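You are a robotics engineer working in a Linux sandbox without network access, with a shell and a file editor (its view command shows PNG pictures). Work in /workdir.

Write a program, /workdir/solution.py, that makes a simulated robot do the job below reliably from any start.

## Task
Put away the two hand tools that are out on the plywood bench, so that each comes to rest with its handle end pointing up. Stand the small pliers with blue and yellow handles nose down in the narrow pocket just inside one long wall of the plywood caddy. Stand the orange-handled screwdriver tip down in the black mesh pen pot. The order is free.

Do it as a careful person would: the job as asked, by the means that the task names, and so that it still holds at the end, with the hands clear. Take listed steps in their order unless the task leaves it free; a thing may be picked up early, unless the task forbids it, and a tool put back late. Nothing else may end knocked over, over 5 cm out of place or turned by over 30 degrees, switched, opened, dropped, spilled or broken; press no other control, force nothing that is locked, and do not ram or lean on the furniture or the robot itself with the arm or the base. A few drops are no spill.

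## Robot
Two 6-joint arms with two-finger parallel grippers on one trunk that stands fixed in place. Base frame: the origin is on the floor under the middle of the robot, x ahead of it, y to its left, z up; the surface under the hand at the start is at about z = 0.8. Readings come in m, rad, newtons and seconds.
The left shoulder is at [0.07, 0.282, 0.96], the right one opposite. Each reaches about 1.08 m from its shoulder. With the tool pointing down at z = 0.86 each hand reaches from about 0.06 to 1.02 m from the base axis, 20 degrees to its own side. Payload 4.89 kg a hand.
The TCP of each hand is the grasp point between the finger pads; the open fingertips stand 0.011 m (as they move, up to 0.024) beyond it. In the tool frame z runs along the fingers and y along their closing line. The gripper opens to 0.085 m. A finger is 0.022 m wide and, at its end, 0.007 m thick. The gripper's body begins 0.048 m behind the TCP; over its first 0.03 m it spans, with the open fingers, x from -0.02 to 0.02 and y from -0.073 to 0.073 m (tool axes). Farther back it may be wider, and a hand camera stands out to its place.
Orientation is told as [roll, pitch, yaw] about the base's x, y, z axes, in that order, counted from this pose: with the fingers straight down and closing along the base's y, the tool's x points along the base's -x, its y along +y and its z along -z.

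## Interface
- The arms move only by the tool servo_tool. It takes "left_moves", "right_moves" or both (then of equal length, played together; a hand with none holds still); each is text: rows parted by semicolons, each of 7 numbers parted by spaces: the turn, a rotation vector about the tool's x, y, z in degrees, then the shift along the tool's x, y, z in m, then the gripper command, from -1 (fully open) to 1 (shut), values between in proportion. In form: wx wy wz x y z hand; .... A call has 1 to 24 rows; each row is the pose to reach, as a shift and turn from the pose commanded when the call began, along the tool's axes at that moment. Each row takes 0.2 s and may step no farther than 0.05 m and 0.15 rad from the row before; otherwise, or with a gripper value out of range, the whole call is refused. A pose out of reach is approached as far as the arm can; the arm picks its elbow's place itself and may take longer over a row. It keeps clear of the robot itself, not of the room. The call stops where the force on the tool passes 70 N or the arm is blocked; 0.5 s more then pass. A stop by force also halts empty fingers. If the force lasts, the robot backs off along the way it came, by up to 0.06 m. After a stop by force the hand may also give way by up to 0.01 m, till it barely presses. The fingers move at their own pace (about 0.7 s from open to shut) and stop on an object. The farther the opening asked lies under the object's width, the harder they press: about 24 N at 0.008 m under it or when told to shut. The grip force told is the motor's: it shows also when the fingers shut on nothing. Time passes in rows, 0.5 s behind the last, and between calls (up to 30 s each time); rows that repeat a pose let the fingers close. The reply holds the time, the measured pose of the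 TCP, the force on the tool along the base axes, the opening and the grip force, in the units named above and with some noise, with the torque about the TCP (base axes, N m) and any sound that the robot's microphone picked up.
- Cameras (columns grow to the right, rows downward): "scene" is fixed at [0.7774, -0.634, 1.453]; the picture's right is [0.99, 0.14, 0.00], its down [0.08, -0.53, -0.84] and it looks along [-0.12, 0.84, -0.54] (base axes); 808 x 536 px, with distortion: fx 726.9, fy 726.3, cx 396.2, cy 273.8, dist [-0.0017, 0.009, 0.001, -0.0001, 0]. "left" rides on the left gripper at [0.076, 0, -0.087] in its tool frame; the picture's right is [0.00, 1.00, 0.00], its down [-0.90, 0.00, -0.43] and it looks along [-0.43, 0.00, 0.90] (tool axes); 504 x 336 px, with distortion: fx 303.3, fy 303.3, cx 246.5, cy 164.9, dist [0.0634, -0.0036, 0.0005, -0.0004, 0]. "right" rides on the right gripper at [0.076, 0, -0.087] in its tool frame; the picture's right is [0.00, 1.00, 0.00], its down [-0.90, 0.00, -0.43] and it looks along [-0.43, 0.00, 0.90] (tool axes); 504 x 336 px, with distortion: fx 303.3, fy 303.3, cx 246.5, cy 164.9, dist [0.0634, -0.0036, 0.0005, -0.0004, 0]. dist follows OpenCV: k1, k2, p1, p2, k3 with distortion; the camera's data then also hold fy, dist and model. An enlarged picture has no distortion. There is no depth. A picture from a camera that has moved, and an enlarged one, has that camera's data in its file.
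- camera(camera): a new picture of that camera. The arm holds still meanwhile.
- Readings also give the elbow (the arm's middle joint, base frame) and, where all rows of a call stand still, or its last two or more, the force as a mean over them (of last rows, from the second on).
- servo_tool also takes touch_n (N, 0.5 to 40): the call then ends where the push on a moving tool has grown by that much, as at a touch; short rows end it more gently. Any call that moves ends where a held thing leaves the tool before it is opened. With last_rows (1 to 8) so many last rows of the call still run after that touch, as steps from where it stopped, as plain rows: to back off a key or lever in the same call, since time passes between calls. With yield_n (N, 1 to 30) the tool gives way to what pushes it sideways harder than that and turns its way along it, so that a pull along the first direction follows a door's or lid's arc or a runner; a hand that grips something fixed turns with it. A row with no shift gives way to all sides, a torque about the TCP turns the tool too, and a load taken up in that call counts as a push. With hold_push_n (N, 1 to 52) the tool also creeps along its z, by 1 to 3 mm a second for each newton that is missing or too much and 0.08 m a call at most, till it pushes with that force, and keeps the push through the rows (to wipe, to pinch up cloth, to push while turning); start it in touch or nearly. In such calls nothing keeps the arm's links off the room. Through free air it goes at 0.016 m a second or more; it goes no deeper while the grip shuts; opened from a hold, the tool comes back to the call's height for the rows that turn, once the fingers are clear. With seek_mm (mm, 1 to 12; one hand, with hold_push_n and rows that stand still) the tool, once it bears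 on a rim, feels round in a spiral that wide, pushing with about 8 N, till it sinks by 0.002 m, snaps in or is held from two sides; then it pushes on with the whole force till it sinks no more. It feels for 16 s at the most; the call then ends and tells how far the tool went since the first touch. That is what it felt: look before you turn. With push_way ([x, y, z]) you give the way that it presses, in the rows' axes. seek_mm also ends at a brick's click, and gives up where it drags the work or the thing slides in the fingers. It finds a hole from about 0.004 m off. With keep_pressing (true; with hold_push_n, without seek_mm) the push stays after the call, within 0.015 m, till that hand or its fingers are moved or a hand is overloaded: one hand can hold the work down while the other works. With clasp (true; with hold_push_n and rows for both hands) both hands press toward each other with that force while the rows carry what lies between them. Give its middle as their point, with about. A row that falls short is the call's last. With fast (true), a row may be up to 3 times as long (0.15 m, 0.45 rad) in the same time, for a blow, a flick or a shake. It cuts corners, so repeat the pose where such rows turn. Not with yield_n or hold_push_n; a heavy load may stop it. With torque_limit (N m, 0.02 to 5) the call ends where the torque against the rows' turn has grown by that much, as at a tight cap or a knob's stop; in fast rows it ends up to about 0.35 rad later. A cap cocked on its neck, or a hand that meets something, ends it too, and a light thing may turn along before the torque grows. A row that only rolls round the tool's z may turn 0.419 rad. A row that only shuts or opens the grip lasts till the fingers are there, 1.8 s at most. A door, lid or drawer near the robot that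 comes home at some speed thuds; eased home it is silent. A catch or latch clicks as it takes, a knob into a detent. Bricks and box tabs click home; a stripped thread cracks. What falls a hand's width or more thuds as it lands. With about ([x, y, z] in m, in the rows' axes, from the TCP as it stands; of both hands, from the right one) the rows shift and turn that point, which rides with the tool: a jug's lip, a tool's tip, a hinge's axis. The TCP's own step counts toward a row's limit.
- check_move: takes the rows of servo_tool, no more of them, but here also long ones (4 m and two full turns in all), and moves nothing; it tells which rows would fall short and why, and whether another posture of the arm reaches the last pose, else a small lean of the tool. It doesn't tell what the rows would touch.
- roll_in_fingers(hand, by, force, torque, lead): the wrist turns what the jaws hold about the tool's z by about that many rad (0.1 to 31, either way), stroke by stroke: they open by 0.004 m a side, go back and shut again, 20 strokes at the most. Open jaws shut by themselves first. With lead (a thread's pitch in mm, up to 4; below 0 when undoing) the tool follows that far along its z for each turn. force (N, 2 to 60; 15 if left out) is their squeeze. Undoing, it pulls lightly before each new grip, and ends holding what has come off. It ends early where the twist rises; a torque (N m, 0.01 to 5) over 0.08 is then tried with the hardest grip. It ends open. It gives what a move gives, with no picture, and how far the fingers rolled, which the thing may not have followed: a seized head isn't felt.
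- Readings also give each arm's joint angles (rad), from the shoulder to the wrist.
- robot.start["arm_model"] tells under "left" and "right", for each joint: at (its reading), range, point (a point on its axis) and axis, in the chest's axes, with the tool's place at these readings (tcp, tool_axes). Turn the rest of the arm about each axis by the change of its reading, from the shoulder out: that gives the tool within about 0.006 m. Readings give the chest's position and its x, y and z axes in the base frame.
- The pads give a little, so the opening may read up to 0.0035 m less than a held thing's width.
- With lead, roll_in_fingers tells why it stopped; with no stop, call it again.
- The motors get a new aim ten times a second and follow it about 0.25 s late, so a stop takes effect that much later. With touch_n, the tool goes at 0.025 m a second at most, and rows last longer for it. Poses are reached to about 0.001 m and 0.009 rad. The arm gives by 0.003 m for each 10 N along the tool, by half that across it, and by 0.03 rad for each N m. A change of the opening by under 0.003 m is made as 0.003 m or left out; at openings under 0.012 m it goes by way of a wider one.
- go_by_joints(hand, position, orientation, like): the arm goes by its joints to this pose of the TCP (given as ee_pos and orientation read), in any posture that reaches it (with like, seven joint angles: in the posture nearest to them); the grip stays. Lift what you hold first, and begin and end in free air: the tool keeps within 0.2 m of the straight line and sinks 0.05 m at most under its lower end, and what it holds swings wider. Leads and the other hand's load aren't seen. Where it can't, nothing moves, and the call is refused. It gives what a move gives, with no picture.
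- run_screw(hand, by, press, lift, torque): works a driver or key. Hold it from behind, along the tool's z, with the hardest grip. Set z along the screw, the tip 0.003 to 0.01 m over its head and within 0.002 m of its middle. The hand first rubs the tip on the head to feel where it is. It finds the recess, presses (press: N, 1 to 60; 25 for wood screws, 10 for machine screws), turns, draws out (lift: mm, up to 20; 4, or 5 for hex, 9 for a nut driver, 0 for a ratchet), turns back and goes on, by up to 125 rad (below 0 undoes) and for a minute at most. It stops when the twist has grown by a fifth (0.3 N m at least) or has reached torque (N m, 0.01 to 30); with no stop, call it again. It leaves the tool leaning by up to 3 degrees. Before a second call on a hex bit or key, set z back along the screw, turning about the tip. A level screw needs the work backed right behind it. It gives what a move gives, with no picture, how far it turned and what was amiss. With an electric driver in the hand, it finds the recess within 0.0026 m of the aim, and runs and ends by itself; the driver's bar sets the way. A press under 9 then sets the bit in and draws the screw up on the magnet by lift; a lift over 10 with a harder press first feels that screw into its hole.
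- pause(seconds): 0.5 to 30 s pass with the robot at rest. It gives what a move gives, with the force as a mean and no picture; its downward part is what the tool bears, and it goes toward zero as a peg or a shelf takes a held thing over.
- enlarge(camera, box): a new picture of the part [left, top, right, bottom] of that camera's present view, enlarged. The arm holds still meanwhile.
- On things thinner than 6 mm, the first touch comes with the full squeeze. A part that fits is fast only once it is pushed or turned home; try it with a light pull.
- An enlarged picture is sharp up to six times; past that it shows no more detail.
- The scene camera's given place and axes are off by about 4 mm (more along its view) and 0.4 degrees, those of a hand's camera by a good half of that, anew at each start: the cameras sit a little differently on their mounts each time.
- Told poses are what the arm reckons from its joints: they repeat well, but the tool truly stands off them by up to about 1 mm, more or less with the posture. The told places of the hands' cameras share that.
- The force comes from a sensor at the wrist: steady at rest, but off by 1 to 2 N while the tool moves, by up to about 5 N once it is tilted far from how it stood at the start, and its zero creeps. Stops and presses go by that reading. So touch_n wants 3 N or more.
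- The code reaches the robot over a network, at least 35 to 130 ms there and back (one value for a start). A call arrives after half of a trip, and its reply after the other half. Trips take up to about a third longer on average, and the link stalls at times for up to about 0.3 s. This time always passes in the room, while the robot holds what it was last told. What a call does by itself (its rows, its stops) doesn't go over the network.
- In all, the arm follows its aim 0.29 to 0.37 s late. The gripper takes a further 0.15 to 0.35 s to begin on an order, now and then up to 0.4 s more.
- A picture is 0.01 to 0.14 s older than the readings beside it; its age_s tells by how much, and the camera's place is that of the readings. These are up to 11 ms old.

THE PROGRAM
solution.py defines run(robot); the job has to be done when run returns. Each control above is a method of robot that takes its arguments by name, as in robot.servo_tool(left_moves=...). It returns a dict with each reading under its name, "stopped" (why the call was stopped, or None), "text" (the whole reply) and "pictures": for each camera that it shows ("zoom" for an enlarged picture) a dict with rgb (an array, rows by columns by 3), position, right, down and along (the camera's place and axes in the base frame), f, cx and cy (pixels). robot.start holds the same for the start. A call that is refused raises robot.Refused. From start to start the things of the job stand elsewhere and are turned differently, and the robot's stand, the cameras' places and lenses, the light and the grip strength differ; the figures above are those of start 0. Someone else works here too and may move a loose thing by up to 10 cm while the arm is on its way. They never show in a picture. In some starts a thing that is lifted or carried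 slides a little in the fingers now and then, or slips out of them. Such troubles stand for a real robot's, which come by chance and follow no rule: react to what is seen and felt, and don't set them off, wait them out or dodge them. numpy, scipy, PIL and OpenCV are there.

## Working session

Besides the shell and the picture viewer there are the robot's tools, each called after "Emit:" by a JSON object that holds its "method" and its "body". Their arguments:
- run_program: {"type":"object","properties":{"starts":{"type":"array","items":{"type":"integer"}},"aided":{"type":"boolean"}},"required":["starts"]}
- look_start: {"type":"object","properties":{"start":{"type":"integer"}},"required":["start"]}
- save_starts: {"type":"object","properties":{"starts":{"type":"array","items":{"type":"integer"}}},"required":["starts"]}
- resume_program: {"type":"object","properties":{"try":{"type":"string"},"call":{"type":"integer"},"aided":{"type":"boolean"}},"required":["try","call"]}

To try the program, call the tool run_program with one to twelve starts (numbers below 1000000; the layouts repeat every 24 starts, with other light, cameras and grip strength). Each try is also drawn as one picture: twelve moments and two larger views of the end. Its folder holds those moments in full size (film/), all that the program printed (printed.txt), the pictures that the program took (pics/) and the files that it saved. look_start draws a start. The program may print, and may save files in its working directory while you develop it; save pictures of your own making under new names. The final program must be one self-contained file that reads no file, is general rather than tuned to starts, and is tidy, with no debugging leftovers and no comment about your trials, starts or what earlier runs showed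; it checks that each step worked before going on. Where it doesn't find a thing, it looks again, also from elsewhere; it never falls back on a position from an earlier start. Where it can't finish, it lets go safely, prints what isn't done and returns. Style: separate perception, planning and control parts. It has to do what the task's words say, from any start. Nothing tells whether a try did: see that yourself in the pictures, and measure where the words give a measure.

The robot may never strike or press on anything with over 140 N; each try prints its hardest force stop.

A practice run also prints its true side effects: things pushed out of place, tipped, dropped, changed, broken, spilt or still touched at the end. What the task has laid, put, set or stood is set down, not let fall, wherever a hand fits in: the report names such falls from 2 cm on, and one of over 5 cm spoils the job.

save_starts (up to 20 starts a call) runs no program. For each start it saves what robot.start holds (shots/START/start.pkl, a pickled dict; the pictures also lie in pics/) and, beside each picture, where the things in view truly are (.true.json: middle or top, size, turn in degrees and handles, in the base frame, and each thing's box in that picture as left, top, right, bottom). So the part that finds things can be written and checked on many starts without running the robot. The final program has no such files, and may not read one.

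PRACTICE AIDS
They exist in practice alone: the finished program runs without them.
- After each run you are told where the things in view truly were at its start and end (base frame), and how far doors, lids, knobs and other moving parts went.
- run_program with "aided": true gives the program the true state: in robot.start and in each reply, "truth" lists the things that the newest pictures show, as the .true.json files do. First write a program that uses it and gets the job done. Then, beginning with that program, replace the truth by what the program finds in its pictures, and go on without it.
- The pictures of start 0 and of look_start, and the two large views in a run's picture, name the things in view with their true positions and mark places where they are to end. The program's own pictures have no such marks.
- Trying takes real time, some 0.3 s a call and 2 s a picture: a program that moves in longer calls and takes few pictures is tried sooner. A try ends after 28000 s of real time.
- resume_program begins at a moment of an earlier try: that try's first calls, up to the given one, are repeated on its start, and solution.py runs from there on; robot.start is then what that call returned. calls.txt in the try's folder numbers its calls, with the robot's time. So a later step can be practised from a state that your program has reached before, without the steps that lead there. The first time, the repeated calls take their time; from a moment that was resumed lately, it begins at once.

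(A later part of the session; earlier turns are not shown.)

```bash
cd /workdir && cat src/b_perception.py
```

```text
# ======================================================================================
# Perception
# ======================================================================================

SEARCH_X, SEARCH_Y = (0.2, 1.25), (-0.65, 0.65)
CAMERA_ERROR = 0.005
LEAST_SUPPORT, GOOD_SUPPORT, LEAST_EXTENT = 0.42, 0.72, 0.06


def ramp(value, low, high):
    return np.clip((value - low) / (high - low), 0, 1)


def colour_evidence(rgb):
    """For each colour, a picture of how well the pixels show it, from 0 to 1. The bench has rgb = 1."""
    r, g, b = cv2.split(cv2.GaussianBlur(rgb, (0, 0), 0.7))
    light = (r + g + b) / 3
    red, yellow = (r - g) / (light + 0.05), (g - b) / (light + 0.05)
    return {"blue": np.minimum(ramp(-red - yellow, 0.55, 0.95), ramp(-yellow, 0.3, 0.45)),
            "yellow": ramp(g - 1.45 * b, 0.04, 0.22),
            "orange": ramp(red - 0.25 * yellow, 0.13, 0.3),
            "dark": ramp(light, 0.75, 0.35) * ramp(yellow, 0.03, -0.1),
            "shade": ramp(np.log(light + 0.03), 0.15, -1.4),
            "caddy": ramp(yellow, 0.12, 0.32),
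            "lit": ramp(light, 0.3, 0.75),
            "other": 1 - ramp(np.abs(red), 0.18, 0.1) * ramp(np.abs(yellow - 0.02), 0.2, 0.1) * ramp(light, 0.25, 0.4)}


class View:
    """One picture, freed of distortion, with its camera and with what else stands in it."""

    def __init__(self, picture, bench_colour=None):
        self.place = np.array(picture["position"])
        self.axes = np.array([picture["right"], picture["down"], picture["along"]]).T
        self.f, self.centre = picture["f"], np.array([picture["cx"], picture["cy"]])
        rgb = np.float32(picture["rgb"])
        self.shape = rgb.shape[:2]
        self.blocked = np.full(self.shape, np.inf, np.float32)
        if "dist" in picture:
            given, wanted = (np.array([[self.f, 0, self.centre[0]], [0, fy, self.centre[1]], [0, 0, 1]])
                             for fy in (picture["fy"], self.f))
            u, v = cv2.initUndistortRectifyMap(given, np.array(picture["dist"]), None, wanted, self.shape[::-1], cv2.CV_32FC1)
            rgb = cv2.remap(rgb, u, v, cv2.INTER_LINEAR, borderMode=cv2.BORDER_REPLICATE)
            self.blocked[~self.contains(np.dstack([u, v]))] = 0
        self.bench_colour = self.find_bench_colour(rgb) if bench_colour is None else bench_colour
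        self.evidence = colour_evidence(rgb / np.float32(self.bench_colour))

    def behind(self, spheres):
        """The same view, knowing that these spheres block the sight."""
        view, nearest = copy.copy(self), np.full(self.shape, np.inf, np.float32)
        pixels, depth = self.project(spheres[:, :3])
        radii = self.f * spheres[:, 3] * np.linalg.norm(spheres[:, :3] - self.place, axis=1) / np.maximum(depth, 0.01) ** 2
        for i in np.argsort(-depth):
            if depth[i] > 1.5 * spheres[i, 3] + 0.01:
                cv2.circle(nearest, np.int32(pixels[i] + 0.5), int(radii[i] + 0.5), depth[i], -1)
        view.blocked = np.minimum(self.blocked, nearest)
        return view

    def find_bench_colour(self, rgb):
        points = lattice(np.arange(0.4, 0.9, 0.01), np.arange(-0.25, 0.25, 0.01), [BENCH_Z])
        colours = np.stack([self.sample(channel, points, np.nan) for channel in cv2.split(rgb)], axis=1)
        wooden = colours[colours[:, 0] > 1.15 * colours[:, 2]]
        return np.median(wooden, axis=0) if len(wooden) > 50 else rgb.mean() * np.array([1.4, 1.2, 0.9])

    def project(self, points):
        local = (points - self.place) @ self.axes
        depth = local[..., 2]
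        return self.f * local[..., :2] / np.maximum(depth, 0.005)[..., None] + self.centre, depth

    def rays(self, pixels):
        """The ways from the camera to points at a depth of 1."""
        return np.c_[(pixels - self.centre) / self.f, np.ones(len(pixels))] @ self.axes.T

    def contains(self, pixels):
        return np.all((pixels >= 0) & (pixels <= np.array(self.shape[::-1]) - 1), axis=-1)

    def sample(self, image, points, unseen):
        """The image's values at points in space; unseen for those that are hidden or out of sight."""
        pixels, depth = self.project(points)
        inside = self.contains(pixels) & (depth > 0.02)
        column, row = np.moveaxis(np.int32(pixels + 0.5) * inside[..., None], -1, 0)
        return np.where(inside & (depth < self.blocked[row, column]), image[row, column], unseen)


@dataclass
class Appearance:
    """How a thing is recognised."""
    pieces: list    # convex pieces to draw it with: (colour, corners)
    marks: list     # (colour, weight, points) to search by; the very first point is searched for alone
    rests: list     # its poses at rest on the bench
    step: float     # of the search grid
    turns: int      # directions tried at each place


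def round_pieces(parts):
    pieces = []
    for colour, rows in parts:
        rows = np.array(rows, float)
        ways = unit(np.gradient(rows[:, :3], axis=0))
        rings = [row[:3] + circle(row[3], 0, 12) @ np.array([X, np.cross(way, X), way]) for row, way in zip(rows, ways)]
        pieces += [(colour, np.vstack(pair)) for pair in zip(rings, rings[1:])]
    return pieces


def tool_marks(parts, weights):
    return [(colour, weight, np.vstack([along(rows, 0.015)[::-1, :3] * [1, 1, 0.97] + 0.002 * Z
                                        for name, rows in parts if name == colour]))
            for colour, weight in weights.items()]


def pot_appearance():
    rim = [np.vstack([circle(radius, z, 24) for radius in (POT_RADIUS - 0.003, POT_RADIUS)
                      for z in (POT_HEIGHT - 0.003, POT_HEIGHT)]).reshape(4, 24, 3)[:, [i - 1, i]].reshape(-1, 3)
           for i in range(24)]
    foot = np.vstack([circle(POT_RADIUS, z, 24) for z in (0, POT_FLOOR)])
    marks = [("dark", 0.7, np.vstack([POT_FLOOR * Z, circle(0.018, POT_FLOOR, 5), circle(0.033, POT_FLOOR, 12)])),
             ("shade", 0.3, circle(POT_RADIUS - 0.001, POT_HEIGHT - 0.001, 16)),
             ("dark", -0.7, np.vstack([circle(POT_RADIUS + 0.012, z, 16) for z in (0, POT_HEIGHT)]))]
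    return Appearance([("shade", corners) for corners in rim + [foot]], marks, [np.eye(4)], 0.005, 1)


def caddy_appearance():
    (front, back), (right, left), ply, top = CADDY_X, CADDY_Y, CADDY_PLY, [CADDY_HEIGHT]
    burnt = [lattice([back - ply, back], CADDY_Y, top), lattice(POCKET_HALF[0] + np.array([0, ply]), CADDY_DIVIDERS_Y[1:], top)]
    burnt += [lattice([front + ply, back], [y - ply / 2, y + ply / 2], top)
              for y in (right + ply / 2, left - ply / 2, *CADDY_DIVIDERS_Y)]
    pieces = [("caddy", lattice(CADDY_X, CADDY_Y, [0, CADDY_HEIGHT])), ("lit", lattice([front, front + ply], CADDY_Y, top))]
    xs, ys = np.linspace(front + 0.01, back - 0.01, 3), np.linspace(right + 0.012, left - 0.012, 7)
    around = np.vstack([lattice([front - 0.025], ys, [0]), lattice([back + 0.02], ys, top),
                        lattice(xs, [right - 0.025, left + 0.025], [0, CADDY_HEIGHT])])
    marks = [("caddy", 1.0, np.vstack([(front, 0.03, CADDY_HEIGHT / 2), lattice(xs, ys, [0.01, CADDY_HEIGHT - 0.01])])),
             ("caddy", -0.7, around), ("dark", 0.15, lead_spheres()[10:36:3, :3])]
    return Appearance(pieces + [(None, corners) for corners in burnt], marks, [np.eye(4)], 0.012, 48)


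APPEARANCES = {
    PLIERS: Appearance(round_pieces(PLIERS_PARTS), tool_marks(PLIERS_PARTS, {"blue": 0.45, "yellow": 0.4, "dark": 0.15}),
                       [np.eye(4), PLIERS.lying], 0.004, 36),
    SCREWDRIVER: Appearance(round_pieces(SCREWDRIVER_PARTS),
                            tool_marks(SCREWDRIVER_PARTS, {"orange": 0.5, "dark": 0.3, "other": 0.2}),
                            [SCREWDRIVER.lying], 0.005, 72),
    POT: pot_appearance(),
    CADDY: caddy_appearance()}


def mark_score(marks, poses, views):
    """How well each pose explains the pictures, from the colours at the marks."""
    score = 1.0
    for colour, weight, points in marks:
        placed = transform(poses, points)
        shown = np.mean([view.sample(view.evidence[colour], placed, 0.2).mean(axis=-1) for view in views], axis=0)
        score = score * (0.03 + (shown if weight > 0 else 1 - shown)) ** abs(weight)
    return score


def resting_poses(thing, views):
    """Poses at rest on the bench, at the places where the pictures show the thing's first colour."""
    look = APPEARANCES[thing]
    colour, _, (anchor, *_) = look.marks[0]
    grid = lattice(np.arange(*SEARCH_X, look.step), np.arange(*SEARCH_Y, look.step), [BENCH_Z])
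    poses = []
    for rest in look.rests:
        point = transform(rest, anchor[None])[0]
        promise = sum(view.sample(view.evidence[colour], grid + point[2] * Z, 0.1) for view in views)
        places = grid[np.argsort(-promise)[:15000 // look.turns]]
        turned = turn(Z, np.arange(look.turns) * 2 * np.pi / look.turns) @ shift(-point * (X + Y)) @ rest
        poses.append((shift(places)[:, None] @ turned).reshape(-1, 4, 4))
    return np.concatenate(poses)


def loose_poses(tool, views):
    """Poses in any attitude, round the points in space where the pictures agree on the tool's first colour."""
    marks, random = APPEARANCES[tool].marks, np.random.default_rng(0)
    colour, _, (anchor, *_) = marks[0]
    grid = lattice(np.arange(*SEARCH_X, 0.008), np.arange(*SEARCH_Y, 0.008), BENCH_Z + np.arange(0.008, 0.2, 0.008))
    places = grid[np.argsort(-sum(view.sample(view.evidence[colour], grid, 0.1) for view in views))[:60]]
    poses = make_pose(Rotation.random(12000, random).as_matrix(), random.choice(places, 12000))
    for spread in (1, 0.5):
        best = np.repeat(poses[np.argsort(-mark_score(marks, poses @ shift(-anchor), views))[:100]], 40, axis=0)
        poses = best @ make_pose(rotation_of(random.normal(0, spread * 0.15, (4000, 3))), random.normal(0, spread * 0.003, (4000, 3)))
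    return poses @ shift(-anchor)


def likeliest(thing, poses, views, count):
    """The few poses that explain the pictures best and lie well apart."""
    score = mark_score(APPEARANCES[thing].marks, poses, views)
    ends = transform(poses, thing.spheres[[0, -1], :3])
    best = []
    while len(best) < count and score.max() > 0.2:
        best.append(poses[score.argmax()])
        score[np.linalg.norm(ends - ends[score.argmax()], axis=-1).max(axis=1) < 0.04] = 0
    return best


def outline(thing, pose, view, offset):
    """The visible borders of the thing's colours, drawn at a pose: (colour, pixels, outward normals, depths)."""
    pieces = [(colour, *view.project(transform(pose, corners))) for colour, corners in APPEARANCES[thing].pieces]
    pieces = sorted((piece for piece in pieces if piece[2].min() > 0.02), key=lambda piece: -piece[2].max())
    drawn = np.zeros(view.shape, np.uint8)
    for number, (_, pixels, _) in enumerate(pieces, 1):
        cv2.fillConvexPoly(drawn, cv2.convexHull(np.int32(16 * (pixels + offset))), number, shift=4)
    depth = np.array([0] + [piece[2].mean() for piece in pieces], np.float32)[drawn]
    hidden = cv2.dilate(np.uint8(view.blocked <= depth), np.ones((7, 7)), borderValue=1)
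    for colour in sorted({piece[0] for piece in pieces if piece[0]}):
        mask = np.uint8([False] + [piece[0] == colour for piece in pieces])[drawn]
        row, column = np.nonzero(mask > np.maximum(cv2.erode(mask, np.uint8([[0, 1, 0], [1, 1, 1], [0, 1, 0]])), hidden))
        if len(row) >= 10:
            smooth = cv2.GaussianBlur(np.float32(mask), (0, 0), 1.5)
            inward = np.c_[smooth[row, column + 1] - smooth[row, column - 1], smooth[row + 1, column] - smooth[row - 1, column]]
            yield colour, np.c_[column, row].astype(float), -unit(inward), depth[row, column]


def edge_offsets(image, pixels, normals, reach):
    """How far outward of each pixel the image falls off most steeply, within reach pixels, and how steeply."""
    step = max(reach / 10, 0.75)
    stops = np.arange(-int(reach / step) - 2, int(reach / step) + 3) * step
    where = np.float32(pixels[:, None] + stops[:, None] * normals[:, None])
    values = cv2.remap(image, where, None, cv2.INTER_LINEAR, borderMode=cv2.BORDER_REPLICATE)
    fall, stops = values[:, :-4] + values[:, 1:-3] - values[:, 3:-1] - values[:, 4:], stops[2:-2]
    peak = (fall * (1 - 0.5 * (stops / reach) ** 2)).argmax(axis=1)
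    near = np.maximum(fall - 0.5 * fall[np.arange(len(peak)), peak, None], 0) * (np.abs(stops - stops[peak, None]) < 2.5 * step)
    return near @ stops / (near.sum(axis=1) + 1e-9), fall[np.arange(len(peak)), peak] / 2


@dataclass
class Fit:
    pose: np.ndarray
    support: float      # the share of its visible outline that the pictures bear out
    extent: float       # the length of that outline, over all pictures


def refine(thing, pose, views, pivot, spread, reach=0.01):
    """Fit the thing's outline to the colour edges in the views.

    spread tells how far the pose may be off: turns about the axes of the pose pivot, then shifts along them.
    A single view gives the pose as its camera sees it; of several, each may shift by its mounting error.
    """
    change = np.zeros(6 + 2 * len(views))
    stiffness = np.diag(1 / np.r_[spread, np.full(2 * len(views), CAMERA_ERROR if len(views) > 1 else 1e-6)] ** 2)
    scales = [view.f / max(view.project(transform(pose, thing.spheres[:, :3]))[1].mean(), 0.03) for view in views]
    moved = pose
    for span in np.geomspace(reach, 0.0015, 7):
        slopes, errors, weights, noises = [], [], [], []
        for k, (view, scale) in enumerate(zip(views, scales)):
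            offset = scale * change[6 + 2 * k:8 + 2 * k]
            for colour, pixels, normals, depth in outline(thing, moved, view, offset):
                found, fall = edge_offsets(view.evidence[colour], pixels, normals, max(span * scale, 3))
                rays = view.rays(pixels - offset)
                pull = (normals @ view.axes.T[:2] - dot(normals, rays @ view.axes[:, :2])[:, None] * view.axes[:, 2])
                pull = pull * (view.f / scale / depth)[:, None] @ pivot[:3, :3]
                slope = np.zeros((len(pixels), len(change)))
                slope[:, :3] = np.cross(transform(inverse(pivot), view.place + rays * depth[:, None]) - change[3:6], pull)
                slope[:, 3:6], slope[:, 6 + 2 * k:8 + 2 * k] = pull, normals
                slopes.append(slope)
                errors.append(found / scale)
                weights.append(np.c_[ramp(fall, 0.1, 0.4), np.full(len(pixels), 1 / scale)])
                noises.append(np.full(len(pixels), 0.0004 + 0.7 / scale))
        if not slopes:
            return Fit(pose, 0.0, 0.0)
        slope, error, (trust, length), noise = np.vstack(slopes), np.concatenate(errors), np.vstack(weights).T, np.concatenate(noises)
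        step = np.zeros(len(change))
        for _ in range(4):
            weight = trust * length * (15 * len(views) / length.sum()) / noise ** 2 / (1 + ((error - slope @ step) / (noise + span / 4)) ** 2) ** 2
            step = np.linalg.solve((slope.T * weight) @ slope + stiffness, slope.T @ (weight * error) - stiffness @ change)
        change += step
        moved = pivot @ make_pose(rotation_of(change[:3]), change[3:6]) @ inverse(pivot) @ pose
    borne_out = trust * (np.abs(error - slope @ step) < 0.0007 + 1.5 * noise)
    return Fit(moved, float(borne_out @ length / length.sum()), float(length.sum()))


def middle_of(thing, pose):
    return transform(pose, thing.spheres[:, :3]).mean(axis=0)


def best_fit(fits):
    """The best supported of the fits, which are made only until one is convincing; None if none will do."""
    best = None
    for fit in fits:
        if fit.support > (best.support if best else LEAST_SUPPORT) and fit.extent > LEAST_EXTENT:
            best = fit
            if fit.support > GOOD_SUPPORT:
                break
    return best


def refine_resting(thing, pose, views):
    return refine(thing, pose, views, shift(middle_of(thing, pose)), [1e-4, 1e-4, 20 * DEG, 0.02, 0.02, 1e-5])


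def refine_freely(thing, pose, views):
    return refine(thing, pose, views, shift(middle_of(thing, pose)), [15 * DEG] * 3 + [0.015] * 3)


def find_on_bench(thing, views):
    guesses = likeliest(thing, resting_poses(thing, views), views, 4)
    return best_fit(refine_resting(thing, pose, views) for pose in guesses)


def is_resting(thing, pose):
    return any(np.allclose(pose[2], rest[2] + [0, 0, 0, BENCH_Z], atol=0.001) for rest in APPEARANCES[thing].rests)


def find_tool(tool, views):
    """A tool anywhere: at rest on the bare bench, unless the pictures speak for another pose."""
    resting = find_on_bench(tool, views)
    loose = best_fit(refine_freely(tool, pose, views) for pose in likeliest(tool, loose_poses(tool, views), views, 3))
    return simpler(tool, resting, loose)


def simpler(tool, resting, loose):
    if resting and loose:
        heights = [np.sort(transform(fit.pose, tool.spheres[:, :3])[:, 2]) for fit in (resting, loose)]
        is_raised = np.abs(heights[1] - heights[0]).max() > 0.011
        return loose if loose.support > resting.support + (-0.02 if is_raised else 0.12) else resting
    return resting or loose


def find_again(thing, pose, views):
    """A thing that should still be at about this pose."""
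    return best_fit([(refine_resting if is_resting(thing, pose) else refine_freely)(thing, pose, views)])


def find_all(views):
    """The poses of the things that the views show. What is found first may hide the rest."""
    poses = {}
    for thing in (CADDY, SCREWDRIVER, PLIERS, POT):
        fit = find_tool(thing, views) if thing in TOOLS else find_on_bench(thing, views)
        if fit:
            poses[thing] = fit.pose
            views = [view.behind(swollen(moved_spheres(fit.pose, thing.spheres), 0.003)) for view in views]
    return poses


def find_in_hand(tool, hand_pose, held, views):
    """A tool that was last at the pose held in the hand's frame, and may have slid."""
    slides = [np.eye(4)] + [slide for s in (-1, 1) for slide in (
        turn(Y, s * 14 * DEG), turn(held[:3, 2], s * 14 * DEG), shift(s * 0.01 * held[:3, 2]))]
    spread = [8 * DEG, 15 * DEG, 8 * DEG, 0.006, 0.004, 0.006]
    return best_fit(refine(tool, hand_pose @ slide @ held, views, hand_pose, spread, 0.006) for slide in slides)


def find_pocket(caddy, view):
    """The caddy as one camera sees it from close above."""
    view = view.behind(swollen(moved_spheres(caddy, lead_spheres()), 0.002))
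    spread = [0.2 * DEG, 0.2 * DEG, 3 * DEG, 0.01, 0.01, 0.003]
    nudges = [(0, 0, 0), (0.01, 0, 0), (-0.01, 0, 0), (0, 0.01, 0), (0, -0.01, 0)]
    return best_fit(refine(CADDY, shift(nudge) @ caddy, [view], shift(middle_of(CADDY, caddy)), spread) for nudge in nudges)


def is_home(tool, pose, home):
    """Whether the tool stands in its home, working end down and well inside."""
    local = inverse(home) @ pose
    rim = CADDY_HEIGHT if tool is PLIERS else POT_HEIGHT
    if local[2, 2] < np.cos(45 * DEG) or local[2, 3] > 0.4 * rim:
        return False
    at_rim = local[:2, 3] + local[:2, 2] * (rim - local[2, 3]) / local[2, 2]
    if tool is PLIERS:
        return bool(np.all(np.abs(at_rim) < np.add(POCKET_HALF, 0.008)))
    return bool(np.linalg.norm(at_rim) < POT_RADIUS + 0.004)


def find_clutter(views, known):
    """Spheres that cover whatever may stand on the bench besides the known spheres: all the columns
    behind which no view sees bare bench."""
    known = swollen(np.vstack(known + [[0, 0, 0, 0]]), 0.012)
    views = [view.behind(known) for view in views]
    xs, ys, zs = np.arange(*SEARCH_X, 0.008), np.arange(*SEARCH_Y, 0.008), BENCH_Z + np.arange(0.003, 0.1, 0.01)
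    points = lattice(xs, ys, zs).reshape(len(xs), len(ys), len(zs), 3)
    shown = np.array([view.sample(cv2.dilate(cv2.medianBlur(view.evidence["other"], 3), np.ones((3, 3))), points, np.nan)
                      for view in views])
    solid = np.cumprod(~np.any(shown < 0.3, axis=0), axis=-1, dtype=bool)
    bench = np.zeros(solid.shape[:2], np.uint8)
    bare = np.argwhere(ndimage.binary_opening(~solid[..., 0], iterations=3))
    if len(bare):
        cv2.fillConvexPoly(bench, cv2.convexHull(np.int32(bare[:, ::-1])), 1)
    standing = solid[..., 0] & np.any(shown[..., 0] > 0.5, axis=0) & ndimage.binary_erosion(bench, iterations=3)
    standing &= cKDTree(known[:, :2]).query(points[:, :, 0, :2])[0] > 0.02
    solid &= ndimage.binary_opening(standing, np.ones((2, 2)))[..., None]
    return with_radius(points[solid & ~ndimage.binary_erosion(solid)], 0.005)
```

```bash
cd /workdir && cat src/c_planning.py
```

```text
# ======================================================================================
# Planning
# ======================================================================================

FULL_OPENING, RELEASE_PLAY = 0.085, 0.008


def fingertip_reach(opening):
    """How far the fingertips stand beyond the TCP."""
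    return float(np.interp(opening, [0, 0.03, 0.05, 0.07, 0.085], [0.024, 0.0235, 0.0213, 0.0168, 0.011]))


def hand_spheres(opening):
    """Spheres in the tool frame that cover the fingers, the gripper's body and the camera."""
    half, tip = opening / 2, fingertip_reach(opening)
    rows = [along([(0, 0, -0.092, 0.041), (0, 0, -0.15, 0.041)], 0.02),
            along([(0.035, 0, -0.125, 0.012), (0.075, 0, -0.107, 0.012)], 0.02),
            [(0.083, 0, -0.102, 0.026), (-0.038, 0, -0.095, 0.022), (-0.038, 0, -0.118, 0.022)]]
    for s in (-1, 1):
        pad = lattice([-0.007, 0, 0.007], [s * (half + 0.0035)], [tip - 0.004])
        back = lattice([-0.005, 0.005], [s * (half + 0.0065)], tip - np.array([0.013, 0.022, 0.031]))
        rows += [with_radius(pad, 0.0042), with_radius(back, 0.007)]
        for x in (-0.007, 0.007):
            rows += [along([(x, s * (half + 0.018), tip - 0.047, 0.014), (x, s * 0.056, tip - 0.1, 0.014)], 0.018),
                     along([(x, s * (half + 0.012), tip - 0.05, 0.013), (x, s * 0.015, -0.066, 0.014)], 0.02)[1:]]
    return np.vstack(rows)


class Arm:
    """Kinematics of one arm, in the posture family that it starts in."""

    def __init__(self, start, hand):
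        model = start["arm_model"][hand]
        self.joints = [i for i, (low, high) in enumerate(model["range"]) if low < high]
        chest = make_pose(np.transpose(start["chest axes"]), start["chest position"])
        self.at = np.array(model["at"])[self.joints]
        self.limits = np.array(model["range"])[self.joints]
        self.points = transform(chest, np.array(model["point"])[self.joints])
        self.axes = unit(np.array(model["axis"])[self.joints] @ chest[:3, :3].T)
        self.home = read_pose(start, hand)
        _, shoulder, elbow, wrist1, wrist2, flange = self.points
        self.wrist = wrist2 + self.axes[4] * dot(flange - wrist2, self.axes[4])
        inward = self.axes[1] * dot(shoulder - elbow, self.axes[1])
        links = [(1, shoulder, elbow + inward, 0.062), (2, elbow, wrist1, 0.05),
                 (3, wrist1 - 0.015 * unit(wrist2 - wrist1), wrist2, 0.046),
                 (4, wrist2 - 0.015 * unit(self.wrist - wrist2), self.wrist, 0.046),
                 (4, self.wrist + 0.015 * unit(self.wrist - flange), flange, 0.044)]
        self.links = [(joint, with_radius(along([a, b], 0.04), radius)) for joint, a, b, radius in links]

    def link_poses(self, q):
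        """For postures (N, 6), each link's displacement from the start posture."""
        poses, total = [], np.eye(4)
        for axis, point, angle in zip(self.axes, self.points, (q - self.at).T):
            total = total @ shift(point) @ turn(axis, angle) @ shift(-point)
            poses.append(total)
        return poses

    def tool_poses(self, q):
        return self.link_poses(q)[-1] @ self.home

    def spheres(self, q):
        """Centres (N, M, 3) and radii of the spheres that cover the arm, and the joint that carries each."""
        poses = self.link_poses(q)
        centres = np.concatenate([transform(poses[joint], rows[:, :3]) for joint, rows in self.links], axis=1)
        radii = np.concatenate([rows[:, 3] for _, rows in self.links])
        return centres, radii, np.concatenate([np.full(len(rows), joint) for joint, rows in self.links])

    def postures(self, poses):
        """Joint angles (N, 6) for tool poses (N, 4, 4), and which of them are usable."""
        base, shoulder, elbow, wrist1 = self.points[:4]
        lift, bend, roll = self.axes[1], self.axes[4], self.axes[5]
        moved = poses @ inverse(self.home)
        wrist = transform(moved, self.wrist[None])[:, 0]

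        def plane_angle(point):
            reach = point - base
            offset = dot(self.wrist - base, lift) / np.hypot(reach[..., 0], reach[..., 1])
            return np.arctan2(reach[..., 1], reach[..., 0]) + np.arccos(np.clip(offset, -1, 1))

        def in_plane(v):
            return v - lift * dot(v, lift)[..., None]

        pan = plane_angle(wrist) - plane_angle(self.wrist)
        unpanned = shift(base) @ turn(Z, -pan) @ shift(-base) @ moved
        wrist, new_roll = transform(unpanned, self.wrist[None])[:, 0], unpanned[:, :3, :3] @ roll
        new_bend = unit(np.cross(lift, new_roll)) * np.sign(dot(bend, np.cross(lift, roll)))
        pitch = signed_angle(bend, new_bend, lift)
        pitched = rotation_of(pitch[:, None] * lift)
        upper, fore = in_plane(elbow - shoulder), in_plane(wrist1 - elbow)
        goal = in_plane(wrist - pitched @ (self.wrist - wrist1) - shoulder)
        cosine = (dot(goal, goal) - upper @ upper - fore @ fore) / (2 * np.linalg.norm(upper) * np.linalg.norm(fore))
        start_fold = signed_angle(upper, fore, lift)
        fold = np.sign(start_fold) * np.arccos(np.clip(cosine, -1, 1)) - start_fold
        rise = signed_angle(upper + rotation_of(fold[:, None] * lift) @ fore, goal, lift)
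        q = self.at + np.c_[pan * self.axes[0, 2], rise, fold, (pitch - rise - fold) * dot(self.axes[3], lift),
                            signed_angle(pitched @ roll, new_roll, new_bend),
                            -signed_angle(bend, np.einsum("nij,ni->nj", unpanned[:, :3, :3], new_bend), roll)]
        middle = self.limits.mean(axis=1)
        q = (q - middle + np.pi) % (2 * np.pi) - np.pi + middle
        inside = np.all((q > self.limits[:, 0] + 0.04) & (q < self.limits[:, 1] - 0.04), axis=1)
        regular = (cosine < np.cos(0.2)) & (np.abs(dot(new_roll, lift)) < np.cos(0.3))
        return q, inside & regular


class Space:
    """What one arm has to keep clear of: the bench, the wall side, things, and the rest of the robot."""

    FAR = 0.03
    WALL_FITTINGS, SHELF_DEPTH, SHELF_Z = 0.03, 0.26, 1.2
    STAND_FRONT = 0.2

    def __init__(self, arm, obstacles, wall):
        """obstacles: arrays of spheres. wall: a pose on the wall's face with x into the wall."""
        self.arm, self.wall = arm, wall
        self.obstacles = [(cKDTree(s[:, :3]), s[:, 3]) for s in obstacles if len(s)]

    def beside(self, spheres):
        """The same space with one more obstacle."""
        space = Space(self.arm, [spheres], self.wall)
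        space.obstacles += self.obstacles
        return space

    def distance(self, centres, radii):
        """Free distance, FAR at the most, round each of the spheres (N, M, 3), apart from the bench."""
        radii = np.broadcast_to(radii, centres.shape[:2])
        before_wall = dot(self.wall[:3, 3] - centres, self.wall[:3, 0])
        shelf = np.maximum(before_wall - self.SHELF_DEPTH, self.SHELF_Z - centres[..., 2])
        stand = np.maximum(centres[..., 0] - self.STAND_FRONT, centres[..., 2] - BENCH_Z)
        free = np.minimum(np.minimum.reduce([before_wall - self.WALL_FITTINGS, shelf, stand]) - radii, self.FAR)
        for tree, sizes in self.obstacles:
            reach = radii + sizes.max() + self.FAR
            near = np.all((centres > tree.mins - reach[..., None]) & (centres < tree.maxes + reach[..., None]), axis=-1)
            if near.any():
                apart, nearest = tree.query(centres[near], distance_upper_bound=reach[near].max())
                free[near] = np.minimum(free[near], apart - radii[near] - np.r_[sizes, 0][nearest])
        return free

    def clearance(self, poses, opening, load=None):
        """Least free distance at each tool pose, -inf where out of reach. load: spheres in the tool frame."""
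        q, usable = self.arm.postures(poses)
        result = np.full(len(poses), -np.inf)
        if not usable.any():
            return result
        hand = hand_spheres(opening)
        links, link_radii, joint = self.arm.spheres(q[usable])
        carried = hand if load is None else np.vstack([hand, load])
        centres = np.concatenate([links, transform(poses[usable], carried[:, :3])], axis=1)
        radii = np.r_[link_radii, carried[:, 3]]
        free = self.distance(centres, radii).min(axis=1)
        # Fingertips and tools are meant to come down to the bench; everything else stays above it.
        bench = (centres[..., 2] - BENCH_Z - radii + np.where(radii < 0.02, 0.003, -0.005))
        bench[:, len(link_radii) + len(hand):] += 0.004
        bulky = len(link_radii) + np.flatnonzero(carried[:, 3] > 0.015)
        inner = np.flatnonzero(joint <= 2)
        own = np.linalg.norm(centres[:, bulky, None] - centres[:, None, inner], axis=-1) - radii[bulky, None] - radii[inner]
        result[usable] = np.minimum.reduce([free, 3 * bench.min(axis=1), own.min(axis=(1, 2)) - 0.015])
        return result

    def path_clearance(self, path, opening, load=None):
        """Clearance along a path; -inf throughout if the joints would have to jump."""
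        q, usable = self.arm.postures(path)
        if not usable[1:].all() or np.abs(np.diff(q, axis=0)).max() > 0.5:
            return np.full(len(path) - 1, -np.inf)
        return self.clearance(path[1:], opening, load)


def straight(a, b, count=12):
    return between(a, b, np.linspace(0, 1, count))


def crossings(arm, a, b, count=50):
    """Ways from one tool pose to another as (penalty, path): turning about the vertical in either sense,
    which keeps a hanging load upright, and joint by joint."""
    t = np.linspace(0, 1, count)[:, None]
    _, _, z, w = Rotation.from_matrix(b[:3, :3] @ a[:3, :3].T).as_quat()
    twist = (2 * np.arctan2(z, w) + np.pi) % (2 * np.pi) - np.pi
    for yaw in (twist, twist - np.copysign(2 * np.pi, twist)):
        swing = straight(a, make_pose(rotation_of(-yaw * Z) @ b[:3, :3], b[:3, 3]), count)
        yield 0.2 * abs(yaw), make_pose(rotation_of(t * yaw * Z) @ swing[:, :3, :3], swing[:, :3, 3])
    (qa, qb), _ = arm.postures(np.array([a, b]))
    path = arm.tool_poses((1 - t) * qa + t * qb)
    yield 2.5, path @ straight(inverse(path[0]) @ a, inverse(path[-1]) @ b, count)


def departures(arm, pose):
    """Ways from a pose up and toward the arm's base, where there is more room to turn, as (penalty, path)."""
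    t = np.linspace(0, np.pi / 2, 14)[:, None]
    back = unit((arm.points[0] - pose[:3, 3]) * (X + Y))
    for up, inward in ((0, 0), (0.04, 0), (0.03, 0.06), (0.09, 0), (0.09, 0.07), (0.09, 0.17), (0.16, 0.1),
                       (0.14, 0.3), (0.14, -0.1)):
        yield 2 * (up + abs(inward)), shift(up * np.sin(t) * Z + inward * (1 - np.cos(t)) * back) @ pose


def plan_route(space, a, b, opening, load=None):
    """The cheapest clear path from a to b and its cost, or (None, inf)."""
    first, last = space.clearance(np.array([a, b]), opening, load)
    if last < 0:
        return None, np.inf
    needed = max(min(first - 0.001, last - 0.002, 0.008), -0.05)

    def cost_of(path):
        free = space.path_clearance(path, opening, load)
        length = np.sum(gap_between(path[:-1], path[1:]) * np.array([[1], [0.15]]), axis=0)
        return np.inf if free.min() < needed else 1500 * np.sum(np.maximum(0.022 - free, 0) * length)

    ends = [[(penalty + (cost_of(path) if penalty else 0), path) for penalty, path in departures(space.arm, pose)]
            for pose in (a, b)]
    best, least = None, np.inf
    for (cost_a, leave), (cost_b, arrive) in sorted(itertools.product(*ends), key=lambda pair: pair[0][0] + pair[1][0]):
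        if cost_a + cost_b >= least:
            break
        for penalty, path in crossings(space.arm, leave[-1], arrive[-1]):
            cost = cost_a + cost_b + penalty
            cost += cost_of(path) if cost < least else 0
            if cost < least:
                best, least = np.concatenate([leave, path, arrive[::-1]]), cost
    return best, least


def is_upright(pose):
    return pose[2, 2] > 0.7


@dataclass
class Grip:
    """A way to hold a tool: the fingers close across it, at a slant to its length."""
    in_tool: np.ndarray     # the hand's pose in the tool's frame
    opening: float          # on the way in
    penalty: float


def make_grip(tool, pose, slant, height, camera_on_top, play, penalty):
    """slant is the angle between the fingers and the tool's length, height the grip's distance from its working end."""
    finger = np.array([np.sin(slant), 0, -np.cos(slant)])
    side = np.array([np.cos(slant), 0, np.sin(slant)]) * (1 if camera_on_top else -1)
    bite = 0.009
    if not is_upright(pose):
        room = transform(pose, height * Z[None])[0, 2] - BENCH_Z - (0.0015 if tool is PLIERS else 0.003)
        bite = min(0.012, (room - 0.011 * abs(np.cos(slant))) / np.sin(slant))
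    place = height * Z + (bite - fingertip_reach(tool.width)) * finger
    return Grip(make_pose(np.c_[side, np.cross(finger, side), finger], place), tool.width + play, penalty)


def grips(tool, pose):
    if tool is PLIERS:
        height = 0.094 if is_upright(pose) else 0.092
        options = [(slant, height, True, abs(slant - 42) / 25) for slant in range(30, 65, 4)]
        plays = (0.024, 0.014)
    else:
        options = [(slant, height, on_top, abs(slant - 65) / 30 + abs(height - 0.155) * 40 + (0 if on_top else 1.5))
                   for slant in range(45, 110, 10) for height in (0.14, 0.155, 0.17) for on_top in (True, False)]
        plays = (0.026, 0.012)
    return [make_grip(tool, pose, slant * DEG, height, on_top, play, penalty + 60 * (plays[0] - play))
            for slant, height, on_top, penalty in options for play in plays]


def pick_poses(pose, grip):
    """The hand before the tool, on it, and having lifted it."""
    on = pose @ grip.in_tool
    away = unit(-on[:3, 2] + (0 if is_upright(pose) else 1) * Z)
    return np.array([shift(0.055 * away) @ on, on, shift(0.03 * Z) @ on])


def seats(tool, home):
    """Poses of the tool as it stands in its home."""
    if tool is PLIERS:
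        # They lean a little along the pocket, away from the coiled lead.
        return (home @ shift([0, -0.003, CADDY_FLOOR]) @ turn(X, -5 * DEG))[None]
    lean = 17 * DEG
    foot = POT_INNER_RADIUS - 0.009 - (POT_HEIGHT - POT_FLOOR) * np.tan(lean)
    return shift(home[:3, 3]) @ turn(Z, np.arange(-180, 180, 12) * DEG) @ shift([foot, 0, POT_FLOOR]) @ turn(Y, lean)


def spare_places(tool):
    """Poses of the tool lying just above the middle of the bench."""
    places = lattice(np.arange(0.5, 0.85, 0.08), np.arange(-0.24, 0.25, 0.08), [BENCH_Z + 0.015])
    lying = turn(Z, np.arange(8) * np.pi / 4) @ tool.lying @ shift(-tool.length / 2 * Z)
    return (shift(places)[:, None] @ lying).reshape(-1, 4, 4)


def entry_height(tool):
    """How far above its seat the tool hangs just clear of its home."""
    return CADDY_HEIGHT - CADDY_FLOOR + 0.014 if tool is PLIERS else POT_HEIGHT - POT_FLOOR + 0.02


def place_poses(on, height):
    """For hand poses at the seat: the hand above it, half way down, there, and drawn back."""
    back = shift(-0.05 * unit(on[..., :3, 2] - 0.3 * Z))
    return np.stack([shift(height * Z) @ on, shift(height / 2 * Z) @ on, on, back @ on], axis=-3)


def crowding(free):
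    return np.where(free < 0, np.inf, 150 * np.maximum(0.015 - free, 0))


def strain(arm, poses):
    """A penalty for postures near the end of the arm's reach or of its joints' ranges."""
    q, _ = arm.postures(poses)
    room = np.minimum(q - arm.limits[:, 0], arm.limits[:, 1] - q)
    return 3 * np.maximum(0.45 - room[:, 2], 0) + 2 * np.maximum(0.2 - room.min(axis=1), 0) + np.cos(q[:, 4]) ** 2


def load_of(tool, held):
    return moved_spheres(held, tool.spheres[::3])


def place_costs(space, tool, held, targets, height):
    """For each target pose of the tool, the cost of bringing it there from above and of letting go."""
    poses = place_poses(targets @ inverse(held), height)
    free = space.clearance(poses.reshape(-1, 4, 4), tool.width + RELEASE_PLAY).reshape(len(poses), -1)
    hanging = space.clearance(poses[:, 0], tool.width, load_of(tool, held))
    roll = space.arm.postures(poses.reshape(-1, 4, 4))[0][:, 5].reshape(len(poses), -1)
    cost = crowding(np.minimum(free.min(axis=1) + 0.001, hanging)) + strain(space.arm, poses[:, 0])
    return np.where(np.ptp(roll, axis=1) < 1, cost, np.inf)


def travel_costs(arm, start, goals):
    return 0.3 * np.abs(arm.postures(goals)[0] - arm.postures(start[None])[0]).max(axis=1)


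def plan_carry(space, start, tool, held, targets, height):
    """The number of the best target pose for a held tool and the path to above it, or (None, None)."""
    entries = shift(height * Z) @ targets @ inverse(held)
    costs = place_costs(space, tool, held, targets, height) + travel_costs(space.arm, start, entries)
    for number in np.argsort(costs)[:min(8, np.isfinite(costs).sum())]:
        path, _ = plan_route(space, start, entries[number], tool.width, load_of(tool, held))
        if path is not None:
            return number, path
    return None, None


@dataclass
class Pick:
    hand: str
    pose: np.ndarray    # of the tool, in the one of its like-looking poses that the grip refers to
    grip: Grip
    cost: float
    route: np.ndarray = None


def like_poses(tool, pose):
    return [pose, pose @ turn(Z, np.pi)] if is_upright(pose) else [pose]


def pick_clearance(space, tool, pose, grip):
    poses = pick_poses(pose, grip)
    path = np.concatenate([poses[:1], straight(poses[0], poses[1], 5), poses[2:]])
    return min(space.path_clearance(path, grip.opening).min(), space.clearance(poses[1:2], tool.width)[0] + 0.002)


def plan_pick(spaces, starts, tool, pose, targets, height):
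    """The best hand and grip to take the tool with and bring it to one of the target poses, or None."""
    options = []
    for hand, space in spaces.items():
        onward = {}
        for variant, grip in itertools.product(like_poses(tool, pose), grips(tool, pose)):
            free = pick_clearance(space, tool, variant, grip)
            if free < 0.001:
                continue
            key, poses = grip.in_tool.tobytes(), pick_poses(variant, grip)
            if key not in onward:
                onward[key] = place_costs(space, tool, inverse(grip.in_tool), targets, height)
            entries = shift(height * Z) @ targets @ grip.in_tool
            costs = onward[key] + travel_costs(space.arm, poses[2], entries)
            cost = costs.min() + grip.penalty + crowding(free) + strain(space.arm, poses).max()
            if np.isfinite(cost):
                options.append((Pick(hand, variant, grip, cost), poses, entries[costs.argmin()]))
    picks = []
    for pick, (before, _, lifted), entry in sorted(options, key=lambda option: option[0].cost)[:30]:
        space = spaces[pick.hand]
        pick.route, coming = plan_route(space.beside(moved_spheres(pose, tool.spheres)), starts[pick.hand], before,
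                                        pick.grip.opening)
        if pick.route is not None:
            going = plan_route(space, lifted, entry, tool.width, load_of(tool, inverse(pick.grip.in_tool)))[1]
            pick.cost += 0.1 * coming + 0.3 * going
            picks += [pick] if np.isfinite(going) else []
        if len(picks) == 6:
            break
    return min(picks, key=lambda pick: pick.cost, default=None)


# Where a hand's camera looks from and what it looks at, for the left hand; the right one is its mirror image.
# The first is where the hands wait: high up at their own side.
VIEWPOINTS = [((0.36, 0.42, 1.25), (0.75, 0.0, 0.85)), ((0.58, 0.24, 1.22), (0.76, 0.06, 0.8)),
              ((0.45, 0.3, 1.25), (0.52, 0.14, 0.8))]


def viewing_pose(arm, viewpoint):
    place, point = np.array(viewpoint) * [1, np.sign(arm.points[0, 1]), 1]
    ahead = unit(point - place)
    down = unit(X + Z - ahead * dot(X + Z, ahead)) if place[0] > 0.4 else unit(Z - ahead * dot(Z, ahead))
    return make_pose(np.c_[np.cross(down, ahead), down, ahead], place) @ inverse(HAND_CAMERA)
```

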